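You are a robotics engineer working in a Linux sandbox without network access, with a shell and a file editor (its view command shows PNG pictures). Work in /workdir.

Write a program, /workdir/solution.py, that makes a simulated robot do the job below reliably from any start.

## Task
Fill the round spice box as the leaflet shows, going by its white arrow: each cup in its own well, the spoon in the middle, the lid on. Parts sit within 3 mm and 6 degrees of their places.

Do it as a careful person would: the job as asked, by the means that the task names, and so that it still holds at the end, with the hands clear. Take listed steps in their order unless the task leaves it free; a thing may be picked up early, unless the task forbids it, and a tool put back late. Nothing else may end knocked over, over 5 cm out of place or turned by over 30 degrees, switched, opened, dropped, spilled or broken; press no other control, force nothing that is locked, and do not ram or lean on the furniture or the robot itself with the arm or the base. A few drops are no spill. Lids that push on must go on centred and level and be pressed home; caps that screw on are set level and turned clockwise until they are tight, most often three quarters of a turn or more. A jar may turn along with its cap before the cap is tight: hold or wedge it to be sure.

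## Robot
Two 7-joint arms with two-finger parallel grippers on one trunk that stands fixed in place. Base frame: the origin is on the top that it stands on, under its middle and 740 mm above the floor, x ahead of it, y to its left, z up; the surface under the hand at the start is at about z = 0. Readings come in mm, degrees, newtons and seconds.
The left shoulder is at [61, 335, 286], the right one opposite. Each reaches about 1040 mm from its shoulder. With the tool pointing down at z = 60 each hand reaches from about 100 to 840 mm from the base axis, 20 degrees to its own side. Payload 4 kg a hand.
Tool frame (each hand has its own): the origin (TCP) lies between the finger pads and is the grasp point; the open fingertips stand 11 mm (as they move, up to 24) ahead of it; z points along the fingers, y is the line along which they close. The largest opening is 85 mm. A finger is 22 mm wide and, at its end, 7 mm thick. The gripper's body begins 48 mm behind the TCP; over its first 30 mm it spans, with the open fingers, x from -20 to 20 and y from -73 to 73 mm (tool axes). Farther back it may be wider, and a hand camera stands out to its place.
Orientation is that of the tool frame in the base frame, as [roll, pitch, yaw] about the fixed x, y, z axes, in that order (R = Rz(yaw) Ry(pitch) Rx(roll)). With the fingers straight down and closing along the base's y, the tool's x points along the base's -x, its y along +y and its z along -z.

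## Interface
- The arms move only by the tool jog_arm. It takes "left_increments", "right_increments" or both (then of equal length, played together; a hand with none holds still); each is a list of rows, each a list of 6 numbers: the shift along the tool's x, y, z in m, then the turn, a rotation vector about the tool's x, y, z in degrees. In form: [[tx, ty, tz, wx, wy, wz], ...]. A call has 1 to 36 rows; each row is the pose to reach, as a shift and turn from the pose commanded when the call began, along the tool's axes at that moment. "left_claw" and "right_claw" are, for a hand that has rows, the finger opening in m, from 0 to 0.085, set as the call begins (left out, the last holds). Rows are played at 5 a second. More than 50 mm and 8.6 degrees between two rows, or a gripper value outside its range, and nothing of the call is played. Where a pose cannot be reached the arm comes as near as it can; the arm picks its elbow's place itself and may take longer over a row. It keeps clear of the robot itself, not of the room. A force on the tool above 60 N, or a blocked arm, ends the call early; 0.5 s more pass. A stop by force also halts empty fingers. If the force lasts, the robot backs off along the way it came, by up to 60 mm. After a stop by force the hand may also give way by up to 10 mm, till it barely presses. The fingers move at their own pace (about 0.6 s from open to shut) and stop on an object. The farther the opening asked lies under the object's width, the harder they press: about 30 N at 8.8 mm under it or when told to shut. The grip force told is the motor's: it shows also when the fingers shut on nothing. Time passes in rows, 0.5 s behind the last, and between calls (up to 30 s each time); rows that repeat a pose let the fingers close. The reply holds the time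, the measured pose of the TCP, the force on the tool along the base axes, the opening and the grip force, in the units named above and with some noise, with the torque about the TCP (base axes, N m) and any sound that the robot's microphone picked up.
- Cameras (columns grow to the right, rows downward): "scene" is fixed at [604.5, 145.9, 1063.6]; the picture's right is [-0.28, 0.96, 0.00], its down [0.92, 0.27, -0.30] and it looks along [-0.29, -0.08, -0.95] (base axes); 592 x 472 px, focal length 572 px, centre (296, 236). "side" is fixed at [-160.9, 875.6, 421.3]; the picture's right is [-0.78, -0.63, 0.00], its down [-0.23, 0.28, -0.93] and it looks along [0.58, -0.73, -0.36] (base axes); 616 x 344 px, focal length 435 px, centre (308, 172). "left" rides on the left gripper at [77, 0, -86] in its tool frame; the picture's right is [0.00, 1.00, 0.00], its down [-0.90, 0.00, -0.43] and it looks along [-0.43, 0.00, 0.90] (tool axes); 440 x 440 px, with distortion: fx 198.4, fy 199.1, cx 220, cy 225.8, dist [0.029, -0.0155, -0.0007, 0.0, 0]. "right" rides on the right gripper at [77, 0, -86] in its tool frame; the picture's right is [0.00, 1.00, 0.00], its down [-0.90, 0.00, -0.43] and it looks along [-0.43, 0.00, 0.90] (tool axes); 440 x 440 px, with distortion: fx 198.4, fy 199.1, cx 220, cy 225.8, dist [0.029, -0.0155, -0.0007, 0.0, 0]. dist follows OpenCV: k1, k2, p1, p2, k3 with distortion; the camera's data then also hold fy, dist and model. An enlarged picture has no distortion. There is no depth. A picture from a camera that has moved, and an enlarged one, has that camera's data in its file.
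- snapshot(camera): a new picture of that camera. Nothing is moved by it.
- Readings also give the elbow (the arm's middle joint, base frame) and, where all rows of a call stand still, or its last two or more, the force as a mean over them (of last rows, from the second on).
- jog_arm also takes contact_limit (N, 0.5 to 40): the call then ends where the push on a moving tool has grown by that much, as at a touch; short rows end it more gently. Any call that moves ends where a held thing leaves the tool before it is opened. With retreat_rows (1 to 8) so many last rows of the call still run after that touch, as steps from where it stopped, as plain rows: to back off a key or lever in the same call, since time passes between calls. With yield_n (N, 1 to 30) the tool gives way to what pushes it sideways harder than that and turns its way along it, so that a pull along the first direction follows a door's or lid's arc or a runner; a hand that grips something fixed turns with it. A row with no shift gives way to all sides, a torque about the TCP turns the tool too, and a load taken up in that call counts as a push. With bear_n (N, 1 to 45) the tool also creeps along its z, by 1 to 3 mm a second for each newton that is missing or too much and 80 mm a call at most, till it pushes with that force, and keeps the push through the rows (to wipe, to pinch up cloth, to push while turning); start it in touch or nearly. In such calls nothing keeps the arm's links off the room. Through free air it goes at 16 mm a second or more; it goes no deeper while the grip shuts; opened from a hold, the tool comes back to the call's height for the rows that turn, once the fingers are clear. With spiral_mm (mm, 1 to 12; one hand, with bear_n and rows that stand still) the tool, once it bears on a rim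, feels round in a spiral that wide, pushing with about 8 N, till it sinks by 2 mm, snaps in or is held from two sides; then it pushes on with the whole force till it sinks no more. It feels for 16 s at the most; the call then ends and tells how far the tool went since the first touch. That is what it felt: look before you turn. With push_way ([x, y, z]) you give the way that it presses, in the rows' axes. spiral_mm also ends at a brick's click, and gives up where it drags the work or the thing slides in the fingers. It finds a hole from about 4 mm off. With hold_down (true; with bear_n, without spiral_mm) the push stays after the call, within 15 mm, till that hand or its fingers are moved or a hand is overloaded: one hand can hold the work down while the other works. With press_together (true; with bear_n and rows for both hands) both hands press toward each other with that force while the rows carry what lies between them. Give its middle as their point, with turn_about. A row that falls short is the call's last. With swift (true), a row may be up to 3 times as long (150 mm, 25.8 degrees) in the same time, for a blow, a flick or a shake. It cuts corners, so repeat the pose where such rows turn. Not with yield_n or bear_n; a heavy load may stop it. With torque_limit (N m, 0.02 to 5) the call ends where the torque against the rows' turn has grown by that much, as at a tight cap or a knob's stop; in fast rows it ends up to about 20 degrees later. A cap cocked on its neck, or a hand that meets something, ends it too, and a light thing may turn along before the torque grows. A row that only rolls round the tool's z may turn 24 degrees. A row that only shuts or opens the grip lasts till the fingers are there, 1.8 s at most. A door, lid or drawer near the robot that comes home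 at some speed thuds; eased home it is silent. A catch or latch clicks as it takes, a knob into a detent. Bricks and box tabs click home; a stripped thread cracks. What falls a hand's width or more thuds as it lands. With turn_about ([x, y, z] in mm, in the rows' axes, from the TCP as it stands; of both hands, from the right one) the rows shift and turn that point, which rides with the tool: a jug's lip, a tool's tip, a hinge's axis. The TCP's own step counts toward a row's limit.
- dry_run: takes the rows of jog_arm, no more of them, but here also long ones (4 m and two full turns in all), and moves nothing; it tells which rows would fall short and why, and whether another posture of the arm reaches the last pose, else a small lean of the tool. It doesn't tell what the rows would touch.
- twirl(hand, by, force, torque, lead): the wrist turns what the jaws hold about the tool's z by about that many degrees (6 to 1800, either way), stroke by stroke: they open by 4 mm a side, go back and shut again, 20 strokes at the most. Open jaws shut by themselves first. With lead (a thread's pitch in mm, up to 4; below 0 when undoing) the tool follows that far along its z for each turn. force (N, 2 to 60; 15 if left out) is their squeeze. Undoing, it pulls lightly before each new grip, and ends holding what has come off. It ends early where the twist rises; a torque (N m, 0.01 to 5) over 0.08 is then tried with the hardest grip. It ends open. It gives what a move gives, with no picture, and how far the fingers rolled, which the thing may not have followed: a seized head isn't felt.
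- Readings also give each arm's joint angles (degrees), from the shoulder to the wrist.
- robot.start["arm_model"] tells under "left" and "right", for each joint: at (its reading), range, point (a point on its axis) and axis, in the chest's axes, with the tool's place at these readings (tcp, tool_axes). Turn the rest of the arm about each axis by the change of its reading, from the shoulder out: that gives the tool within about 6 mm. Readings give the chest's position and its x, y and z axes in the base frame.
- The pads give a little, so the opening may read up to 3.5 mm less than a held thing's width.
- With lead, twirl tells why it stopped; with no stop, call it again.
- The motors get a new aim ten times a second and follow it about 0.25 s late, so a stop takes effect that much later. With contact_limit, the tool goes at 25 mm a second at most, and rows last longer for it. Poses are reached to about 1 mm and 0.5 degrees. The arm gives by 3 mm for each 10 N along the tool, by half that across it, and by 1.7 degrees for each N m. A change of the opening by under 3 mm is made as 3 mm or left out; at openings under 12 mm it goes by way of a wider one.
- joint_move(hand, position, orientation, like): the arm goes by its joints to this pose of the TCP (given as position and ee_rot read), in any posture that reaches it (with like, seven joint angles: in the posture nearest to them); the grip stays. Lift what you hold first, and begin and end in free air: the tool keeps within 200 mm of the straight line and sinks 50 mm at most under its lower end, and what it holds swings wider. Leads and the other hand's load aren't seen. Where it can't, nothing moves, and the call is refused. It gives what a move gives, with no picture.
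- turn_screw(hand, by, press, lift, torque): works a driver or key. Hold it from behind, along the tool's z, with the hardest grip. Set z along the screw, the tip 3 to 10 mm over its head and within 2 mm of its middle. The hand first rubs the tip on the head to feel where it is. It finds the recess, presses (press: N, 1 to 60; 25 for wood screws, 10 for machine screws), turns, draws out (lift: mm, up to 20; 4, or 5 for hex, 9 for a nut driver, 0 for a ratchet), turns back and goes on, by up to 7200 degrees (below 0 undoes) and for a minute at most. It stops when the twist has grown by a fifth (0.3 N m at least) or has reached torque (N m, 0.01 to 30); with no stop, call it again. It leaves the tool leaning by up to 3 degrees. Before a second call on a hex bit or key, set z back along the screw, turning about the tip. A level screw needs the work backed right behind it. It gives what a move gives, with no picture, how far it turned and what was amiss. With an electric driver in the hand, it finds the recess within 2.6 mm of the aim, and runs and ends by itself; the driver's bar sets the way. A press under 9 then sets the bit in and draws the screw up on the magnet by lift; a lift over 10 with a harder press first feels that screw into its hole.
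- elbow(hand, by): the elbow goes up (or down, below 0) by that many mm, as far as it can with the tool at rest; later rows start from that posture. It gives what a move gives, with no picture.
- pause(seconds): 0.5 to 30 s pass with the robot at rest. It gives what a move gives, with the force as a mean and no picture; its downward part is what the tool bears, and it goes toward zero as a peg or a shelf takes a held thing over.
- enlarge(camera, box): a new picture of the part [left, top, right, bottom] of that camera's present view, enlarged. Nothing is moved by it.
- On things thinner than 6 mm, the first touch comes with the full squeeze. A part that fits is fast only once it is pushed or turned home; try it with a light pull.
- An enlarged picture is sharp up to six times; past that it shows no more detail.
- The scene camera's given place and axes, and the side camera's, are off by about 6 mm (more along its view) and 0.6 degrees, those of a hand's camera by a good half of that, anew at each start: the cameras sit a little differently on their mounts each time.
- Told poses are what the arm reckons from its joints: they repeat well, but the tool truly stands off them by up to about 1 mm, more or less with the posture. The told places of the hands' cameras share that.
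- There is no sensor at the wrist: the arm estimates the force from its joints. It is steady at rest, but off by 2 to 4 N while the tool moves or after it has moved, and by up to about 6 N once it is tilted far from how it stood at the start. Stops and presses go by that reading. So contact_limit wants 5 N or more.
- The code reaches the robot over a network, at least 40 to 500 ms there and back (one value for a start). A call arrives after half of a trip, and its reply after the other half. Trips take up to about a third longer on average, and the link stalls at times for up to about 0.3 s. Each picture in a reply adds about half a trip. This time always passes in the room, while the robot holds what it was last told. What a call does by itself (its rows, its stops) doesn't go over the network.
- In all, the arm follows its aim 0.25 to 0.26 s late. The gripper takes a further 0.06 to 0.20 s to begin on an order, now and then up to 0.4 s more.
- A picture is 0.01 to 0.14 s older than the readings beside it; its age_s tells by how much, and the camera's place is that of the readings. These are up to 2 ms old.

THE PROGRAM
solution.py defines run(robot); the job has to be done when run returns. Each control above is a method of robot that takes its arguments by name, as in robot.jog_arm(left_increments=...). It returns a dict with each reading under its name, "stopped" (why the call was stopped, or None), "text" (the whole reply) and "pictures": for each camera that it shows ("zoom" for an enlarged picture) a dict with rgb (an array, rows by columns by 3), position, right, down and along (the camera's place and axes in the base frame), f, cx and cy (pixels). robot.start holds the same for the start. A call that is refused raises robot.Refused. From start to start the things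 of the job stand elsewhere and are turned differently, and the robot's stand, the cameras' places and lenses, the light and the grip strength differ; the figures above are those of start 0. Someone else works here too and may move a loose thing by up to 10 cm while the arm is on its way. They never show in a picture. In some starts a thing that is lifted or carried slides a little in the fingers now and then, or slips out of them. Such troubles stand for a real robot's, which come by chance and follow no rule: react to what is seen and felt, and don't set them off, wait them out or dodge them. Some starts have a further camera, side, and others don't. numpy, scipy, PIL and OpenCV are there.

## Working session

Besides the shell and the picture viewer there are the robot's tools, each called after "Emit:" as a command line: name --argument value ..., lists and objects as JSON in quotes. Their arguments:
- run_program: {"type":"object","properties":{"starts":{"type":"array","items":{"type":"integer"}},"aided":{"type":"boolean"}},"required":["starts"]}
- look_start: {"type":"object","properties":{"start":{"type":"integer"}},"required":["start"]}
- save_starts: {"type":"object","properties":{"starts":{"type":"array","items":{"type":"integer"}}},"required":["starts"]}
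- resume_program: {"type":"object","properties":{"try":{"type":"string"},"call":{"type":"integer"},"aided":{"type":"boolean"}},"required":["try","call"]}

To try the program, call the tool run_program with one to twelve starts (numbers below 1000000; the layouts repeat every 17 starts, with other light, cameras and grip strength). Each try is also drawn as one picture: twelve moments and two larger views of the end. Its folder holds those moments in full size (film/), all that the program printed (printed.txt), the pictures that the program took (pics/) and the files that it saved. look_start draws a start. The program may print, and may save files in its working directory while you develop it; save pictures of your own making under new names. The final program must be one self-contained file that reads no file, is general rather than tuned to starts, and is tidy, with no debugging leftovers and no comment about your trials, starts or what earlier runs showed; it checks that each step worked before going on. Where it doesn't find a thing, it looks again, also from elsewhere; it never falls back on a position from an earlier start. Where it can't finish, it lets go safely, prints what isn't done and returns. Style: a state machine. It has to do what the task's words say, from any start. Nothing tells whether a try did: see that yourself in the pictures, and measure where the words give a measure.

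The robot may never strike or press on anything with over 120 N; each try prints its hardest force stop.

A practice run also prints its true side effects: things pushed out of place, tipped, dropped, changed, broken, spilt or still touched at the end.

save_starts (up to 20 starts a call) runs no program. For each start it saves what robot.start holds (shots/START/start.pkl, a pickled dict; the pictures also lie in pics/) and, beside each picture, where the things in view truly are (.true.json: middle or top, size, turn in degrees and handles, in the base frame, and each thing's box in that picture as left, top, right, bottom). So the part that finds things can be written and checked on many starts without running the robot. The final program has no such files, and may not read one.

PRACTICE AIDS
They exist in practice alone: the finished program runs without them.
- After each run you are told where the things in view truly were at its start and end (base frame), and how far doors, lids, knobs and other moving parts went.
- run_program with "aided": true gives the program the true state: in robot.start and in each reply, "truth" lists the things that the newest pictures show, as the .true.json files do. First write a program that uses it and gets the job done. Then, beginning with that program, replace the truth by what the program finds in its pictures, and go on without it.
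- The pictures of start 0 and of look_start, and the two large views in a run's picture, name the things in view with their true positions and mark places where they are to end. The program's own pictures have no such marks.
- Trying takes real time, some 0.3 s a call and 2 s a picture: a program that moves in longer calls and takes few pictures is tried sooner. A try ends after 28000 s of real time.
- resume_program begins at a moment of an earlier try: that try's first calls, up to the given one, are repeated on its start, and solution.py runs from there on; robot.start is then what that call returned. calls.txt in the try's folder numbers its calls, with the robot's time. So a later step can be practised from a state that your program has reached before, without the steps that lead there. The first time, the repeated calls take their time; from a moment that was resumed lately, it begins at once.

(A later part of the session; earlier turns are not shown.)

```bash
cd /workdir && cat src/22_fit.py src/23_shapes.py
```

```text
# ---------------------------------------------------------------- fitting outlines to edges

BRIGHTER, DARKER = (1 / 3, 1 / 3, 1 / 3), (-1 / 3, -1 / 3, -1 / 3)
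OFF_WOOD, OFF_YELLOW = (-0.3, 0.8, 0.3), (-0.4, -0.6, 0.7)
STEP, LINE, EITHER_STEP = range(3)


def outline(points, normals, change, sort=STEP, tangents=None):
    """Rows of point, outward normal, the change in log colour sought along it, the sort of edge, and its tangent."""
    tangents = np.cross(normals, UP) if tangents is None else tangents
    return np.column_stack([points, normals, np.broadcast_to(change, points.shape), np.full(len(points), sort), tangents])


def circle(radius, count, z=0.0, centre=0.0):
    """Points on a level circle, and their outward normals."""
    normals = heading(np.arange(count) * 360.0 / count)
    return centre + radius * normals + z * UP, normals


def polygon(corners, spacing, z, inset=2.5):
    """Points along a level, counter-clockwise polygon, short of its corners, and their outward normals."""
    corners = np.column_stack([corners, np.full(len(corners), z)])
    points, normals = [], []
    for start, end in zip(corners, np.roll(corners, -1, 0)):
        side = length(end - start)
        steps = np.linspace(inset, side - inset, int(side / spacing) + 1)[:, None]
        points.append(start + steps * (end - start) / side)
        normals.append(np.cross(end - start, UP) / side + 0 * steps)
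    return np.concatenate(points), np.concatenate(normals)


def silhouette(rings, count, eye):
    """The outermost points, as the eye sees them, of a turned body given by rings (radius, z)."""
    normals = circle(1, count)[1]
    points = np.array([radius * normals + z * UP for radius, z in rings])
    ground = eye + (points - eye) * eye[2] / (eye[2] - points[..., 2:])
    return points[(ground * normals).sum(-1).argmax(0), np.arange(count)], normals


def find_edges(view, points, normals, tangents, rows, reach):
    """How far along its normal the edge of each outline point lies, preferring near ones, and its strength."""
    step = max(0.4 * float(np.median(view.grain(points))), reach / 24)
    offsets = np.arange(-int(reach / step) - 5, int(reach / step) + 6) * step
    spots = (points[:, None, None] + offsets[:, None, None] * normals[:, None, None]
             + np.linspace(-2.5, 2.5, 3)[:, None] * step * tangents[:, None, None])
    colours = view.colours(spots).mean(2) + 12
    signal = (colours / colours.mean(1, keepdims=True) * rows[:, None, 6:9]).sum(-1)
    slope = 7 * ndimage.gaussian_filter1d(signal, 2.0, axis=1, order=1, mode="nearest")
    ridge = 3 * (ndimage.gaussian_filter1d(signal, 1.5, mode="nearest") - ndimage.gaussian_filter1d(signal, 4.0, mode="nearest"))
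    response = np.choose(rows[:, 9:10].astype(int), [slope, ridge, np.abs(slope)])
    peaks = (response[:, 1:-1] >= response[:, :-2]) & (response[:, 1:-1] > response[:, 2:])
    score = response[:, 1:-1] * peaks * np.exp(-0.5 * (offsets[1:-1] / reach) ** 2) * (np.abs(offsets[1:-1]) <= reach)
    index, best = np.arange(len(points)), score.argmax(1) + 1
    before, top, after = (response[index, best + k] for k in (-1, 0, 1))
    fraction = np.clip(0.5 * (before - after) / np.minimum(before - 2 * top + after, -1e-9), -1, 1)
    return offsets[best] + fraction * step, np.where(score.max(1) > 0, top, 0.0)


def hidden(view, points, obstacles):
    """Which points lie outside the picture or behind an obstacle."""
    samples = points[:, None] + np.linspace(0.025, 0.85, 26)[:, None] * (view.position - points)[:, None]
    return np.any([(distance_to(obstacle, samples) < 0).any(1) for obstacle in (*view.blocking, *obstacles)] + [~view.shows(points)], axis=0)


class Sighting:
    """The edges of a body that one view shows near where the body is thought to be."""

    def __init__(self, view, shape, origin, axes, reach, obstacles):
        rows = shape((view.position - origin) @ axes)
        rows = rows[~hidden(view, origin + rows[:, :3] @ axes.T, obstacles)]
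        self.view, self.points, self.tangents, self.weights = view, rows[:, :3], rows[:, 10:], np.zeros(len(rows))
        self.pixels = np.zeros((0, 2))
        if len(rows):
            points, normals = origin + self.points @ axes.T, rows[:, 3:6] @ axes.T
            offsets, strength = find_edges(view, points, normals, self.tangents @ axes.T, rows, reach)
            self.pixels = view.project(points + offsets[:, None] * normals)
            self.weights = np.clip(strength / 0.2, 0, 1)
        self.rays = view.rays(self.pixels) @ view.axes if len(rows) else np.zeros((0, 3))

    def errors(self, origin, axes):
        """Millimetres by which the edges miss the outline of a body at this pose."""
        eye, rays = (self.view.position - origin) @ axes, self.rays @ self.view.axes.T @ axes
        planes = np.cross(self.tangents, rays)
        return ((self.points - eye) * planes).sum(-1) / length(planes)


def robust_fit(errors_of, weights, start, prior, sigmas, scale):
    """Reweighted least squares that ignores errors far beyond `scale` and keeps near the prior."""
    values = np.array(start, float)
    for _ in range(4):
        errors = errors_of(values)
        slopes = np.array([errors_of(values + 0.01 * unit) - errors for unit in np.eye(len(values))]) * 100
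        trust = weights / (1 + (errors / scale) ** 2) ** 2 / (3 * scale) ** 2
        values -= np.linalg.solve((slopes * trust) @ slopes.T + np.diag(sigmas ** -2.0),
                                  (slopes * trust) @ errors + (values - prior) / sigmas ** 2)
    return values


def moved(origin, axes, frame, change):
    """A pose after a shift along, and a turn about, the axes of a frame."""
    return origin + frame @ change[:3], Rotation.from_rotvec(frame @ change[3:], degrees=True).as_matrix() @ axes


def fit_body(views, shape, origin, axes, sigmas, reaches, obstacles=(), frame=np.eye(3), least=12):
    """Refines a body's pose by its edges; also gives the share found of its visible outline, which needs `least` points."""
    change, sigmas = np.zeros(6), np.maximum(sigmas, 1e-3)

    def errors_of(values):
        pose = moved(origin, axes, frame, values)
        return np.concatenate([seen.errors(*pose) for seen in sightings])

    for reach in reaches:
        sightings = [Sighting(view, shape, *moved(origin, axes, frame, change), reach, obstacles) for view in views]
        weights = np.concatenate([seen.weights for seen in sightings])
        if len(weights) < least * len(views):
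            return origin, axes, 0.0
        change = robust_fit(errors_of, weights, change, 0.0, sigmas, reach / 2.5)
    close = np.abs(errors_of(change)) < 0.3 + 0.4 * views[0].grain(origin)
    return *moved(origin, axes, frame, change), float(np.mean(close & (weights > 0.25)))


def calibrate(views, shape, origin, axes, obstacles):
    """From several views of the box: the hand camera's mount, the box's pose, and the least share of it that a view confirms."""
    values = np.zeros(9)
    sigmas = np.array([4, 4, 8, 0.4, 0.4, 0.4, 30, 30, 10.0])

    def pose(values):
        for view in views:
            view.remount(values[:6])
        return origin + [values[6], values[7], 0], turn_z(values[8]) @ axes

    fits = [fit_body([view], shape, origin, axes, np.array([20, 20, 10, 1, 1, 6]), (14, 10, 7, 5, 3, 2), obstacles) for view in views]
    sightings = [Sighting(view, shape, *fit[:2], 1.5, obstacles) for view, fit in zip(views, fits)]
    weights = np.concatenate([seen.weights for seen in sightings])
    for scale in (20, 5, 1.5, 0.6):
        values = robust_fit(lambda values: np.concatenate([seen.errors(*pose(values)) for seen in sightings]),
                            weights, values, 0.0, sigmas, scale)
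    shares = [fit_body([view], shape, *pose(values), np.array([1, 1, 1, 0, 0, 1]), (1.5,), obstacles)[2] for view in views]
    return values[:6], *pose(values), min(shares)


# ---------------------------------------------------------------- the things' outlines, as functions of the eye's place

def box_shape(filled=()):
    """The outline of the box, with the rims of the cups in the wells that are filled."""
    fixed = [outline(*polygon(SLOT, 4, BOX_TOP), BRIGHTER), outline(*polygon(ARROW, 2, BOX_TOP), DARKER)]
    for well, angle in enumerate(WELL_ANGLES):
        if well in filled:
            fixed.append(outline(*circle(RIM_RADIUS, 16, WELL_FLOOR + CUP_HEIGHT, WELL_RING * heading(angle)), BRIGHTER, LINE))
        else:
            fixed.append(outline(*circle(WELL_RADIUS, 30, WELL_LIP, WELL_RING * heading(angle)), BRIGHTER))
    rings = [(BOX_RADIUS, 0.0), (BOX_RADIUS, LEDGE_TOP), (PLATEAU_RADIUS, BOX_TOP)]
    return lambda eye: np.concatenate(fixed + [outline(*silhouette(rings, 100, eye), OFF_WOOD)])


def cup_shape(eye):
    """Where the spice's colour, which the inner wall mirrors, ends at the rim."""
    return outline(*circle(INNER_RADIUS, 48, CUP_HEIGHT), (0, 0.4, 0.6))


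def white_cup_shape(eye):
    """The shaded border of the white spice, and the outer edge of the rim."""
    points, normals = circle(INNER_RADIUS, 48, SPICE_LEVEL)
    points[normals @ eye > INNER_RADIUS, 2] = CUP_HEIGHT
    return np.concatenate([outline(points, normals, BRIGHTER), outline(*circle(CUP_RADIUS, 48, CUP_HEIGHT), (0.5, 0.5, 0.5), EITHER_STEP)])


def cup_edges(eye, count):
    """Points and tangents of a cup's two ends and two flanks, and which of them an eye, or each of many, sees."""
    eye, normals = eye[..., None, :], circle(1, count)[1]
    middle = bearing(eye)
    half = np.degrees(np.arccos(np.minimum(CUP_RADIUS / length(eye[..., :2]), 1)))
    heights = np.linspace(3, CUP_HEIGHT - 3, count // 3)[:, None] * UP
    pieces = [(CUP_RADIUS * normals + z * UP, np.cross(normals, UP), facing | ((eye * normals).sum(-1) > CUP_RADIUS))
              for z, facing in ((0.0, eye[..., 2] < 0), (CUP_HEIGHT, eye[..., 2] > CUP_HEIGHT))]
    pieces += [(CUP_RADIUS * heading(middle + side * half) + heights, UP + 0 * heights, (half > 0) + 0 * heights[:, 0] > 0) for side in (-1, 1)]
    points, tangents, seen = zip(*pieces)
    points = [np.broadcast_to(piece, each.shape + (3,)) for piece, each in zip(points, seen)]
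    return np.concatenate(points, -2), np.concatenate(tangents), np.concatenate(seen, -1)


def bare_cup_shape(eye):
    """A cup from any side. Its steel may be lighter or darker than what lies behind it."""
    points, tangents, seen = cup_edges(eye, 36)
    normals = np.cross(tangents, points - eye)
    return outline(points, normals / length(normals)[:, None], (0.5, 0.5, 0.5), EITHER_STEP, tangents)[seen]


def spoon_shape(eye):
    points, normals = polygon([(-39.5, -6), (7.5, -6), (7.5, 6), (-39.5, 6)], 2, 11.0, inset=2)
    hidden_end = np.where(normals[:, 0] * eye[0] > 0, 9.0, -1.0) * np.abs(normals[:, 0])
    handle = outline(points - hidden_end[:, None] * UP, normals, OFF_YELLOW)
    bowl = outline(*circle(BOWL_RADIUS, 36, centre=BOWL), OFF_YELLOW)
    return np.concatenate([handle[(normals[:, 0] < 0.5) | (np.abs(points[:, 1]) > 3)], bowl[bowl[:, 3] > -0.5]])


def bowl_shape(rim, floor, radius):
    """The spoon with the rim and the floor of its bowl at these heights."""
    def shape(eye):
        rows = spoon_shape(eye)
        rows[rows[:, 0] > BOWL[0] - BOWL_RADIUS, 2] = rim
        return np.concatenate([rows, outline(*circle(radius, 36, centre=at_height(BOWL, floor)), (0.5, 0.5, 0.5), EITHER_STEP)])
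    return shape


def lid_shape(eye):
    """The bright band above the lid's lower edge, its shoulder, and the far side of its knob."""
    knob = outline(*circle(KNOB_RADIUS - 0.5, 40, LID_HEIGHT - 1.1), OFF_WOOD)
    return np.concatenate([outline(*circle(108.5, 60, 10.6), BRIGHTER), outline(*circle(111.9, 60, 10.7), DARKER),
                           outline(*circle(109.6, 60, 36.3), (-1.2, 2.4, -0.9)), knob[knob[:, 3:6] @ heading(bearing(eye)) < 0.1]])


def shape_of(part):
    return bare_cup_shape if part.toppled else {WHITE: white_cup_shape, "spoon": spoon_shape, "lid": lid_shape}.get(part.name, cup_shape)


def panel_shape(eye):
    return outline(*circle(PANEL_RADIUS, 60, centre=PANEL), BRIGHTER)


def sheet_shape(eye):
    half = SHEET_WIDTH / 2
    rows = outline(*polygon([(-half, 0), (half, 0), (half, SHEET_HEIGHT), (-half, SHEET_HEIGHT)], 8, 0.0, inset=6), (-1, 0, 0))
    return np.concatenate([rows[rows[:, 1] < 0.6 * SHEET_HEIGHT], panel_shape(eye)])
```

```bash
cd /workdir && cat src/24_find.py
```

```text
# ---------------------------------------------------------------- finding things by colour

CELL, LIKELY = 2.5, 0.4
WORK_AREA = np.array([(-300.0, -800.0), (850.0, 800.0)])


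def tones_of(colours):
    red, green, blue = np.moveaxis(np.log(colours + 6), -1, 0)
    return np.stack([(red + green + blue) / 3, red - green, (red + green) / 2 - blue], -1)


def likeness(tones, tone, spread=(0.35, 0.15, 0.2)):
    return np.exp(-0.5 * (((tones - np.float32(tone)) / np.float32(spread)) ** 2).sum(-1))


def table_like(tones):
    return (tones[..., 1] < 0.05) & (np.abs(tones[..., 2] - 0.05) < 0.2) & (tones[..., 0] > -0.8)


class Survey(View):
    """A wide view, with its tones taken against the table and with what stands in front of the table blanked out."""

    def __init__(self, picture, mount, blocking, bodies):
        super().__init__(picture, mount, blocking)
        self.open = np.ones(self.image.shape[:2], np.float32)
        for balls in bodies:
            self.blank(balls)
        self.tones = tones_of(self.image)
        spots = self.grid(0.0, 12.0)[0].reshape(-1, 3)
        tones = self.colours(spots[self.sees(spots)], self.tones)
        tones = tones[(tones[:, 0] > 4.1) & (np.abs(tones[:, 2]) < 0.3)]
        self.useful = len(tones) > 50
        if self.useful:
            self.table_tone = np.median(tones[tones[:, 1] < np.quantile(tones[:, 1], 0.08) + 0.05], 0)
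            self.tones -= self.table_tone

    def blank(self, balls):
        """Blanks out the convex hull of some balls."""
        depth = (balls[:, :3] - self.position) @ self.axes[:, 2]
        balls = balls[depth > balls[:, 3] + 4]
        if len(balls):
            rims = balls[:, None, :3] + balls[:, None, 3:] * circle(1, 12)[0] @ self.axes.T
            pixels = np.clip(self.project(rims.reshape(-1, 3)), -9000, 9000).astype(np.int32)
            cv2.fillConvexPoly(self.open, cv2.convexHull(pixels), 0.0)

    def clear(self, points):
        return self.shows(points) & (self.colours(points, self.open) > 0.5)

    def sees(self, points):
        """Which points are seen from far enough above."""
        toward = self.position - points
        return self.clear(points) & (toward[..., 2] > 0.38 * length(toward))

    def covers(self, feet):
        """Which of these places are seen well enough for a cup to be found there."""
        tops = at_height(feet, CUP_HEIGHT)
        return self.sees(tops[..., None, :] + circle(CUP_RADIUS, 4)[0]).all(-1) & (self.grain(tops) < 2.4)

    def grid(self, z, cell=CELL):
        """Points over the part of the work area in view, at one height."""
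        border = self.on_level(self.size * np.array([(u, v) for u in (0, 0.5, 1) for v in (0, 0.5, 1)]), z)[:, :2]
        near = np.clip(border, self.position[:2] - 2.4 * self.position[2], self.position[:2] + 2.4 * self.position[2])
        low, high = np.clip([near.min(0), near.max(0)], *WORK_AREA)
        x, y = np.meshgrid(np.arange(low[0], high[0] + 2 * cell, cell), np.arange(low[1], high[1] + 2 * cell, cell), indexing="ij")
        points = np.stack([x, y, np.full_like(x, z)], -1)
        return points, self.sees(points)

    def from_above(self, z):
        """Points of a level grid, the tones that are seen there, and which of them are in view."""
        points, seen = self.grid(z)
        return points, self.colours(points, self.tones), seen


def disc_mean(values, radius, inner=0.0):
    steps = np.arange(-int(radius / CELL), int(radius / CELL) + 1) * CELL
    distance = np.hypot(*np.meshgrid(steps, steps))
    kernel = np.float32((distance <= radius) & (distance >= inner))
    return cv2.filter2D(np.float32(values), -1, kernel / kernel.sum(), borderType=cv2.BORDER_CONSTANT)


def all_round(values, radius, count=12):
    """The values found at this distance from each cell, for each of several directions."""
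    shifts = circle(radius / CELL, count)[0]
    return np.array([cv2.warpAffine(values, np.float32([[1, 0, y], [0, 1, x]]), values.shape[1::-1]) for x, y, _ in shifts])


def peaks(score, points, count, least):
    """The highest local maxima as (score, point)."""
    score = np.float32(score)
    found = np.argwhere((score == cv2.dilate(score, np.ones((13, 13), np.uint8))) & (score > least))
    return sorted(((float(score[i, j]), points[i, j]) for i, j in found), key=lambda peak: -peak[0])[:count]


def table_points(view):
    """Points of the table top, well inside its edges, as far as this view shows it."""
    points, tones, seen = view.from_above(0.0)
    solid = disc_mean(table_like(cv2.blur(tones, (3, 3))) & seen, 25) > 0.98
    labels = ndimage.label(solid)[0]
    large = np.flatnonzero(np.bincount(labels.ravel())[1:] * CELL ** 2 > 80 ** 2) + 1
    return points[np.isin(labels, large)][:, :2]


def fit_box(view, filled, origin, axes, sigmas, reaches, obstacles, least):
    """The pose of the box near a guess, turned by some wells if that fits clearly better, and the share of its outline found."""
    shape = box_shape(filled)
    origin, axes, share = fit_body([view], shape, origin, axes, sigmas, reaches, obstacles, least=least)
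    best = max((fit_body([view], shape, origin, turn_z(yaw) @ axes, sigmas / 6, reaches[-1:], obstacles, least=least)
                for yaw in range(45, 360, 45)), key=lambda fit: fit[2])
    return best if share and best[2] > share + 0.12 else (origin, axes, share)


def find_box(view, filled, obstacles, known):
    """The pose of the box and the share of its outline that was found, or None. A known pose is kept unless another is clearly better."""
    points, tones, seen = view.from_above(BOX_TOP - 4)
    wood = likeness(tones, WOOD, (0.6, 0.2, 0.25)) * seen
    score = (disc_mean(wood, 105) / np.maximum(disc_mean(seen, 105), 0.45)
             - 2 * disc_mean(wood, 132, 120) / np.maximum(disc_mean(seen, 132, 120), 0.3))
    yaws, guesses = np.arange(0.0, 360.0, 4.0), []
    arrow = np.array([(26, -6, 0), (26, 6, 0), (31, 0, 0), (38, 0, 0)]) @ transposed(turn_z(yaws))
    shifts = np.array([(x, y, 0) for x in (-5, 0, 5) for y in (-5, 0, 5)])
    for _, centre in peaks(score, points, 2, 0.2):
        spots = at_height(centre, BOX_TOP) + shifts[:, None, None] + arrow
        white = likeness(view.colours(spots, view.tones), (0.55, 0.17, 0.1), (0.45, 0.12, 0.15)).mean(-1) * view.shows(spots, 15).all(-1)
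        if white.max() > 0.3:
            guesses.append((at_height(centre, 0), turn_z(yaws[ndimage.gaussian_filter1d(white.max(0), 2, mode="wrap").argmax()])))
    fits = [fit_box(view, filled, *guess, np.array([15, 15, 8, 0, 0, 8]), (12, 8, 6, 4, 3), obstacles, 130)
            for guess in guesses + [known] * bool(known and guesses)]
    return max(fits, key=lambda fit: fit[2] + 0.12 * bool(known and fit is fits[-1]), default=None)


def white_discs(tones):
    """How much each cell looks like the middle of an even, pale disc that darkens toward its rim all round."""
    light = np.ascontiguousarray(tones[..., 0])
    smooth = cv2.blur(light, (3, 3))
    inside = disc_mean(smooth, 13)
    rim = np.min([all_round(light, radius, 16) for radius in (20, 21.5, 23, 24.5)], 0)
    drop = np.sort(np.minimum(all_round(smooth, 14, 16), inside) - rim, 0)[:8]
    even = np.exp(-0.5 * (disc_mean(smooth ** 2, 13) - inside ** 2) / 0.06 ** 2)
    return np.clip(drop / 0.1, 0, 1).mean(0) * even * disc_mean(likeness(tones, SPICES[WHITE], (0.5, 0.1, 0.14)), 15)


def find_cups(view, spices, z):
    """Likely cups of these spices, standing at about this height, as (score, part)."""
    points, tones, seen = view.from_above(z + CUP_HEIGHT - 1)
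    inside = disc_mean(tones, 15)
    contrast = np.max([np.abs(all_round(tones, radius) - inside) @ np.float32([1, 2, 2]) for radius in (22, 24.5, 27)], 0)
    bounded = np.clip(np.sort(contrast, 0)[1] / 0.25, 0, 1)
    found = []
    for spice in spices:
        if spice == WHITE:
            score = np.maximum(white_discs(tones), 0) ** 1.5
        else:
            like = likeness(tones, SPICES[spice])
            filled = np.sort(all_round(like, 16.5), 0)[2]
            spilling = np.sort(all_round(like * likeness(tones, inside, (0.12, 0.08, 0.1)), 25.5), 0)[6:].mean(0)
            score = np.sqrt(np.maximum(disc_mean(like, 15) * filled, 0)) * bounded * (1 - spilling)
        score *= disc_mean(seen, 22) > 0.7
        found += [(value, Part(spice, CUP, at_height(point, z))) for value, point in peaks(score, points, 4, LIKELY)]
    return found


def find_spoons(view, z):
    """Likely spoons, lying at about this height, as (score, part)."""
    points, tones, seen = view.from_above(z + BOWL[2])
    gold = likeness(tones, GOLD, (0.6, 0.15, 0.3)) * seen
    yaws = np.arange(0.0, 360.0, 5.0)
    results = []
    for value, bowl in peaks(disc_mean(gold, 10) - 2 * disc_mean(gold, 21, 15), points, 5, 0.15):
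        lanes = np.array([[(-x, y, 3) for x in np.linspace(25, 62, 8)] for y in (0, -12, 12)])
        tan = likeness(view.colours(bowl + lanes @ transposed(turn_z(yaws))[:, None], view.tones), HANDLE, (0.45, 0.12, 0.15)).mean(-1)
        handle = ndimage.gaussian_filter1d(tan[:, 0] - tan[:, 1:].mean(1), 1, mode="wrap")
        yaw = yaws[handle.argmax()]
        results.append((1.2 * np.sqrt(value * max(handle.max(), 0)), Part("spoon", SPOON, bowl - turn_z(yaw) @ BOWL, yaw)))
    return results


def find_lids(view, z):
    """Likely lids, lying at about this height, as (score, part): a wooden knob with nothing like it nearby."""
    points, tones, seen = view.from_above(z + LID_HEIGHT - 6)
    knob = likeness(tones, KNOB, (0.5, 0.18, 0.22)) * seen
    score = disc_mean(knob, 11) - 2 * disc_mean(knob, 34, 22)
    return [(value, Part("lid", LID, at_height(point, z))) for value, point in peaks(score, points, 4, LIKELY)]


def find_parts(view, names, z=None):
    """Likely parts of these names as (score, part), at their usual heights or all at the height z."""
    spices = [name for name in names if name in SPICES]
    found = find_cups(view, spices, TRAY_FLOOR / 2 if z is None else z) if spices else []
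    found += find_spoons(view, SPOON_REST if z is None else z) if "spoon" in names else []
    found += find_lids(view, z or 0.0) if "lid" in names else []
    fitted = []
    for score, part in found:
        if score > LIKELY:
            foot, axes, share = fit_body([view], shape_of(part), part.foot, turn_z(part.yaw), np.array([6, 6, 2, 0, 0, 6]), (6, 4, 3, 2))
            fitted.append((score * min(1.0, share / 0.25), replace(part, foot=foot, yaw=bearing(axes[:, 0]))))
    return fitted


def spice_of(view, part, table_tone):
    """The spice that a close view shows in a cup."""
    tones = tones_of(view.colours(part.top + circle(10, 12, -2.0)[0] @ part.axes.T)) - table_tone
    return max(SPICES, key=lambda spice: likeness(np.median(tones, 0), SPICES[spice], (0.7, 0.15, 0.2)))


def measure(views, part, obstacles, tipped=False):
    """A part as close views show it near where it is thought to be. With `tipped` it is sought at other tilts and heights too."""
    guesses, sigmas = [(part.foot, part.axes)], np.array([5, 5, 6, 2, 2, 5])
    if tipped:
        ray = (views[0].position - part.top) / (views[0].position - part.top)[2]
        tilts = [np.eye(3)] + [turn(heading(yaw), tilt) for tilt in part.kind.tilts for yaw in np.arange(0.0, 360.0, 45.0)]
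        guesses = [(part.top + rise * ray - part.kind.height * (tilt @ part.axes)[:, 2], tilt @ part.axes) for tilt in tilts for rise in (-12, 0, 14)]
        sigmas = np.array([10, 10, 12, 12, 12, 12])
    fits = [fit_body(views, shape_of(part), *guess, sigmas, (9, 6, 4, 3, 2)[not tipped:], obstacles) for guess in guesses]
    foot, axes, share = fit_body(views, shape_of(part), *max(fits, key=lambda fit: fit[2])[:2], sigmas, (4, 3, 2, 1.5, 1), obstacles)
    return replace(part.posed(foot, axes), share=share)


def measure_held(view, part, frame):
    """The foot and axes of a part between the pads, where it can only slide and tip in the x-z plane of this frame."""
    def fit(foot, axes):
        return fit_body([view], shape_of(part), foot, axes, np.array([3, 0.7, 4, 1, 6, 1]), (6, 4, 3, 2, 1.5, 1), frame=frame)

    best = fit(*fit(part.foot, part.axes)[:2])
    slides = [(shift, 0, 0, 0, tip, 0) for shift in (0, 5, -5) for tip in (0, 7, -7) if shift or tip] + [(0, 0, -4, 0, 0, 0)]
    for slide in np.array(slides, float) if best[2] < 0.88 else ():
        other = fit(*fit(*moved(part.foot, part.axes, frame, slide))[:2])
        best = other if other[2] > best[2] + (0.12 if slide[2] else 0.05) else best
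    return best[:2] if best[2] > part.kind.least_share else (part.foot, part.axes)


class EdgeMap:
    """How clearly an edge runs within a few millimetres of each pixel of a view, for each of eight directions."""

    def __init__(self, view, point):
        self.view, self.maps = view, []
        blur = max(0.75 / view.grain(point), 0.7)
        slopes = blur * np.stack(np.gradient(cv2.GaussianBlur(np.log(view.image.mean(-1) + 12), (0, 0), blur))[::-1], -1)
        for x, y, _ in heading(np.arange(8) * 22.5):
            clarity = np.float32(np.clip((np.abs(slopes @ (y, -x)) - 1.5 * np.abs(slopes @ (x, y))) / 0.04, 0, 1))
            self.maps.append(cv2.GaussianBlur(cv2.dilate(clarity, np.ones((int(4 * blur) | 1,) * 2, np.uint8)), (0, 0), 1.3 * blur))
        self.maps = np.pad(self.maps, ((0, 0), (1, 1), (1, 1)), constant_values=0.3)

    def at(self, pixels, angles):
        columns, rows = np.moveaxis(np.clip(pixels + 1, 0, self.view.size + 1).astype(int), -1, 0)
        return self.maps[np.round(angles / 22.5).astype(int) % 8, rows, columns]

    def round_blobs(self, middles):
        """How well edges enclose each point, at about the size of a cup."""
        angles = np.arange(16)[:, None] * 22.5
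        offsets = (heading(angles) * np.array([17, 21, 25, 29])[:, None])[..., :2] / self.view.grain(middles)[:, None, None, None]
        return self.at(self.view.project(middles)[:, None, None] + offsets, angles + 90).max(-1).mean(-1)

    def along(self, points, tangents):
        pixels = self.view.project(points)
        return self.at(pixels, bearing(self.view.project(points + tangents) - pixels))

    def cups(self, middles, axes):
        """How well edges follow the outline of a cup with these axes round each point."""
        feet = middles - CUP_HEIGHT / 2 * axes[:, 2]
        points, tangents, seen = cup_edges((self.view.position - feet) @ axes, 12)
        return (self.along(feet[:, None] + points @ axes.T, tangents @ axes.T) * seen).sum(1) / seen.sum(1)


def find_bare_cup(views, spice, middles, table_tone, obstacles):
    """A cup at any tilt with its middle near one of these points, by its edges in several views."""
    maps, promise = [EdgeMap(view, middles.mean(0)) for view in views], 0
    for view, edges in zip(views, maps):
        tones = tones_of(view.colours(middles[:, None] + circle(11, 8)[0] @ view.axes.T)) - table_tone
        coloured = np.maximum(likeness(tones, STEEL, (9, 0.1, 0.2)), likeness(tones, SPICES[spice], (9, 0.1, 0.2)))
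        promise = promise + edges.round_blobs(middles) * (0.4 + 0.6 * coloured.mean(1))
    middles = middles[np.argsort(-promise)[:1200]]
    tilts = [turn_z(yaw) @ turn_y(pitch) for pitch, step in ((0, 360), (22, 45), (45, 30), (68, 22.5), (90, 15))
             for yaw in np.arange(0.0, 360.0 - 180 * (pitch == 90), step)]
    scores, fits = np.array([sum(edges.cups(middles, axes) for edges in maps) for axes in tilts]), []
    for _ in range(12):
        tilt, index = np.unravel_index(scores.argmax(), scores.shape)
        scores[np.ix_(np.abs(np.array(tilts)[..., 2] @ tilts[tilt][:, 2]) > 0.85, length(middles - middles[index]) < 14)] = 0
        fits.append(fit_body(views, bare_cup_shape, middles[index] - CUP_HEIGHT / 2 * tilts[tilt][:, 2], tilts[tilt],
                             np.array([6, 6, 6, 12, 12, 12]), (6, 5, 4, 3, 2, 1.5), obstacles))
    foot, axes, share = max(fits, key=lambda fit: fit[2])
    return Part(spice, CUP, foot, share=share).posed(foot, axes)


def best_confirmed(views, name, kind, poses, scores, obstacles):
    """Fits a part from the few best of many rated poses (foot, yaw, pitch) and gives the best fit."""
    fits = []
    for _ in range(6):
        pose = poses[scores.argmax()]
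        scores = np.where(length(poses - pose) < 16, 0, scores)
        fits.append(fit_body(views, shape_of(Part(name, kind, pose[:3])), pose[:3], turn_z(pose[3]) @ turn_y(pose[4]),
                             np.array([6, 6, 6, 12, 12, 12]), (6, 5, 4, 3, 2, 1.5), obstacles))
    foot, axes, share = max(fits, key=lambda fit: fit[2])
    return Part(name, kind, foot, share=share).posed(foot, axes)


def find_fallen_lid(views, spots, box_origin):
    """The lid over one of these spots, level or with one side up on the box, by its edges in several views."""
    poses = np.concatenate([np.column_stack([spots + LID_RADIUS * np.sin(np.radians(pitch)) * UP, bearing(spots - box_origin),
                                             np.full(len(spots), pitch)]) for pitch in (0, 4, 10, 13)])
    rows, axes = lid_shape(UP)[60:180:3], transposed(turn_z(poses[:, 3]) @ turn_y(poses[:, 4]))
    scores = sum(EdgeMap(view, spots.mean(0)).along(poses[:, None, :3] + rows[:, :3] @ axes, rows[:, 10:] @ axes).mean(1) for view in views)
    return best_confirmed(views, "lid", LID, poses, scores, ())


def find_fallen_spoon(views, spots, table_tone, obstacles):
    """The spoon at any tilt over these spots: where several views agree on its bowl, and from there on its handle."""
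    def agreement(points, tone, spread):
        return np.mean([view.colours(points, np.float32(likeness(tones_of(view.image) - table_tone, tone, spread))) for view in views], 0)

    bowls = (spots[:, None] + np.arange(8, 66, 4)[:, None] * UP).reshape(-1, 3)
    gold = agreement(bowls[:, None] + np.concatenate([circle(6, 6)[0], circle(18, 6)[0]]), GOLD, (0.6, 0.15, 0.3))
    gold = gold[:, :6].mean(1) - 0.7 * gold[:, 6:].mean(1)
    order = np.argsort(-gold)[:150]
    index, yaws, pitches = (each.ravel() for each in np.meshgrid(order, np.arange(0, 360, 10), np.arange(-60, 61, 10)))
    axes = turn_z(yaws) @ turn_y(pitches)
    feet = bowls[index] - axes @ BOWL
    handle = np.array([(x, y, 6) for x in (-35, -22, -9, 3) for y in (-3, 3)])
    tan = agreement(feet[:, None] + handle @ transposed(axes), HANDLE, (0.45, 0.12, 0.15)).mean(1)
    spoon = best_confirmed(views, "spoon", SPOON, np.column_stack([feet, yaws, pitches]), gold[index] * tan, obstacles)
    return spoon if spoon.share > SPOON.least_share else spoon.recast(SPOON_ASKEW)


def judged(views, spoon):
    """A fallen spoon, marked as askew if close views show its outline badly, or as face down if its bowl's floor is on top."""
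    up, down = (fit_body(views, bowl_shape(*bowl), spoon.foot, spoon.axes, np.array([2, 2, 3, 4, 4, 3]), (2, 1.5, 1, 1))[2]
                for bowl in (BOWL_UP, BOWL_DOWN))
    return spoon.recast(SPOON_ASKEW if spoon.share < 0.7 else SPOON_TO_TURN if down > up + 0.06 else spoon.kind)


def openness(views, part, table_tone, obstacles):
    """How much the top end of a cup looks like its spice (toward 1) or like bare steel (toward -1); 0 if it is not seen."""
    face = part.top + np.concatenate([circle(radius, 12)[0] for radius in (6, 12, 17)]) @ part.axes.T
    tones = [tones_of(view.colours(face[~hidden(view, face, obstacles)])) for view in views
             if (view.position - part.top) @ part.axes[:, 2] > 0.2 * length(view.position - part.top) and not hidden(view, face, obstacles).all()]
    if not tones:
        return 0.0
    tones = np.concatenate(tones) - table_tone
    spice, steel = np.array(SPICES[part.name]) - (0.4, 0, 0), np.array(STEEL)
    way = (spice - steel) * (0.15, 1, 1)
    return float(np.clip(np.median(2 * (tones - steel) @ way / ((spice - steel) @ way) - 1), -1, 1))


def find_clutter(view):
    """Places where something stands that is neither table nor bare metal."""
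    points, tones, seen = view.from_above(CUP_HEIGHT)
    warm = seen & (tones[..., 1] + tones[..., 2] > 0.3)
    uneven = disc_mean(tones[..., 2] ** 2, 15) - disc_mean(tones[..., 2], 15) ** 2 > 0.04 ** 2
    return points[::12, ::12][disc_mean(warm & uneven, 25)[::12, ::12] > 0.6]


def sheet_axes(yaw):
    """The axes of a leaflet that leans back toward this bearing."""
    return turn_z(yaw - 90) @ turn((1, 0, 0), SHEET_SLOPE)


def find_leaflet(view):
    """The pose of the leaflet and how well its print and edges fit, or None."""
    dark = np.concatenate([circle(radius, 7, centre=np.array(centre))[0] for centre, radius in DARK_DISCS])
    paper = np.array([(x, y, 0) for x in (-200, -97, 50, 192) for y in (10, 30, 112)] + [(-200, 150, 0), (-105, 235, 0), (0, 235, 0)])
    front = np.array([(x, -25, 0) for x in np.linspace(-100, 190, 6)])
    paper_like = likeness(view.tones, (0.4, 0.16, 0.06), (0.4, 0.08, 0.12))
    dark_like = likeness(view.tones, (-0.45, 0.38, 0.28), (0.45, 0.25, 0.3)) * (1 - paper_like)
    maps = [cv2.GaussianBlur(np.float32(like), (0, 0), 1.5) for like in (dark_like, paper_like, table_like(view.tones))]

    def scores(feet, yaw):
        spots = [dark @ sheet_axes(yaw).T, paper @ sheet_axes(yaw).T, front @ turn_z(yaw - 90).T]
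        total = 1.0
        for offsets, like in zip(spots, maps):
            points = feet[:, None] + offsets
            seen = view.clear(points)
            total = total * (view.colours(points, like) * seen).sum(1) / np.maximum(seen.sum(1), 0.55 * len(offsets))
        return total * ((view.position - feet) @ sheet_axes(yaw)[:, 2] > 30)

    points, seen = view.grid(0.0, 16.0)
    feet = points.reshape(-1, 3)
    feet = feet[(length(feet) > 200) & (feet[:, 0] > 0) & view.shows(feet, -60)]
    tries = [(feet[np.abs(wrapped(bearing(feet) - yaw)) < 55], yaw) for yaw in np.arange(-90.0, 91.0, 6.0)]
    tries = [(scores(feet, yaw), feet, yaw) for feet, yaw in tries if len(feet)]
    if not tries:
        return None
    score, feet, yaw = max(tries, key=lambda attempt: attempt[0].max())
    origin, axes, share = fit_body([view], sheet_shape, feet[score.argmax()], sheet_axes(yaw),
                                   np.array([20, 20, 5, 0, 0, 5]), (20, 14, 10, 6, 4))
    return origin, axes, share * min(1.0, score.max() / 0.2)


def read_panel(view, origin, axes):
    """From the leaflet's last panel: the spice of each well and the spoon's turn from the arrow, or None."""
    origin, axes, share = fit_body([view], panel_shape, origin, axes, np.array([20, 20, 8, 0, 0, 0]), (20, 12, 8, 5, 3, 2), frame=axes)
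    if share < 0.6 or not view.clear(origin + circle(PANEL_RADIUS - 5, 12, centre=PANEL)[0] @ axes.T).all():
        return None

    def tones_at(distance, angles, radius):
        patch = np.concatenate([circle(radius, 8)[0], circle(radius / 2, 4)[0]])
        spots = PANEL + distance * PANEL_RADIUS / BOX_RADIUS * heading(angles)[:, None] + patch
        return np.median(view.colours(origin + spots @ axes.T, view.tones), 1)

    yaws, sides = np.arange(0.0, 360.0, 45.0), np.array([-90.0, 90.0])
    arrow = yaws[(tones_at(31, yaws, 2) @ (1, -1, -1)).argmax()]
    yellows = tones_at(BOWL[0], arrow + sides, 3)[:, 2]
    dots, spices = ((tones - tones.mean(0)) / tones.std(0)
                    for tones in (tones_at(WELL_RING, arrow + WELL_ANGLES, 5), np.array(list(SPICES.values()))))
    unlikeness = length(dots[:, None] - spices)
    wells, matches = linear_sum_assignment(unlikeness)
    misfits = unlikeness[wells, matches]
    swaps = unlikeness[:, matches] + unlikeness[:, matches].T - misfits - misfits[:, None]
    if misfits.max() > 1.4 or swaps[np.triu_indices(8, 1)].min() < 0.3 or np.ptp(yellows) < 0.04:
        return None
    return [list(SPICES)[match] for match in matches], sides[yellows.argmax()]
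```

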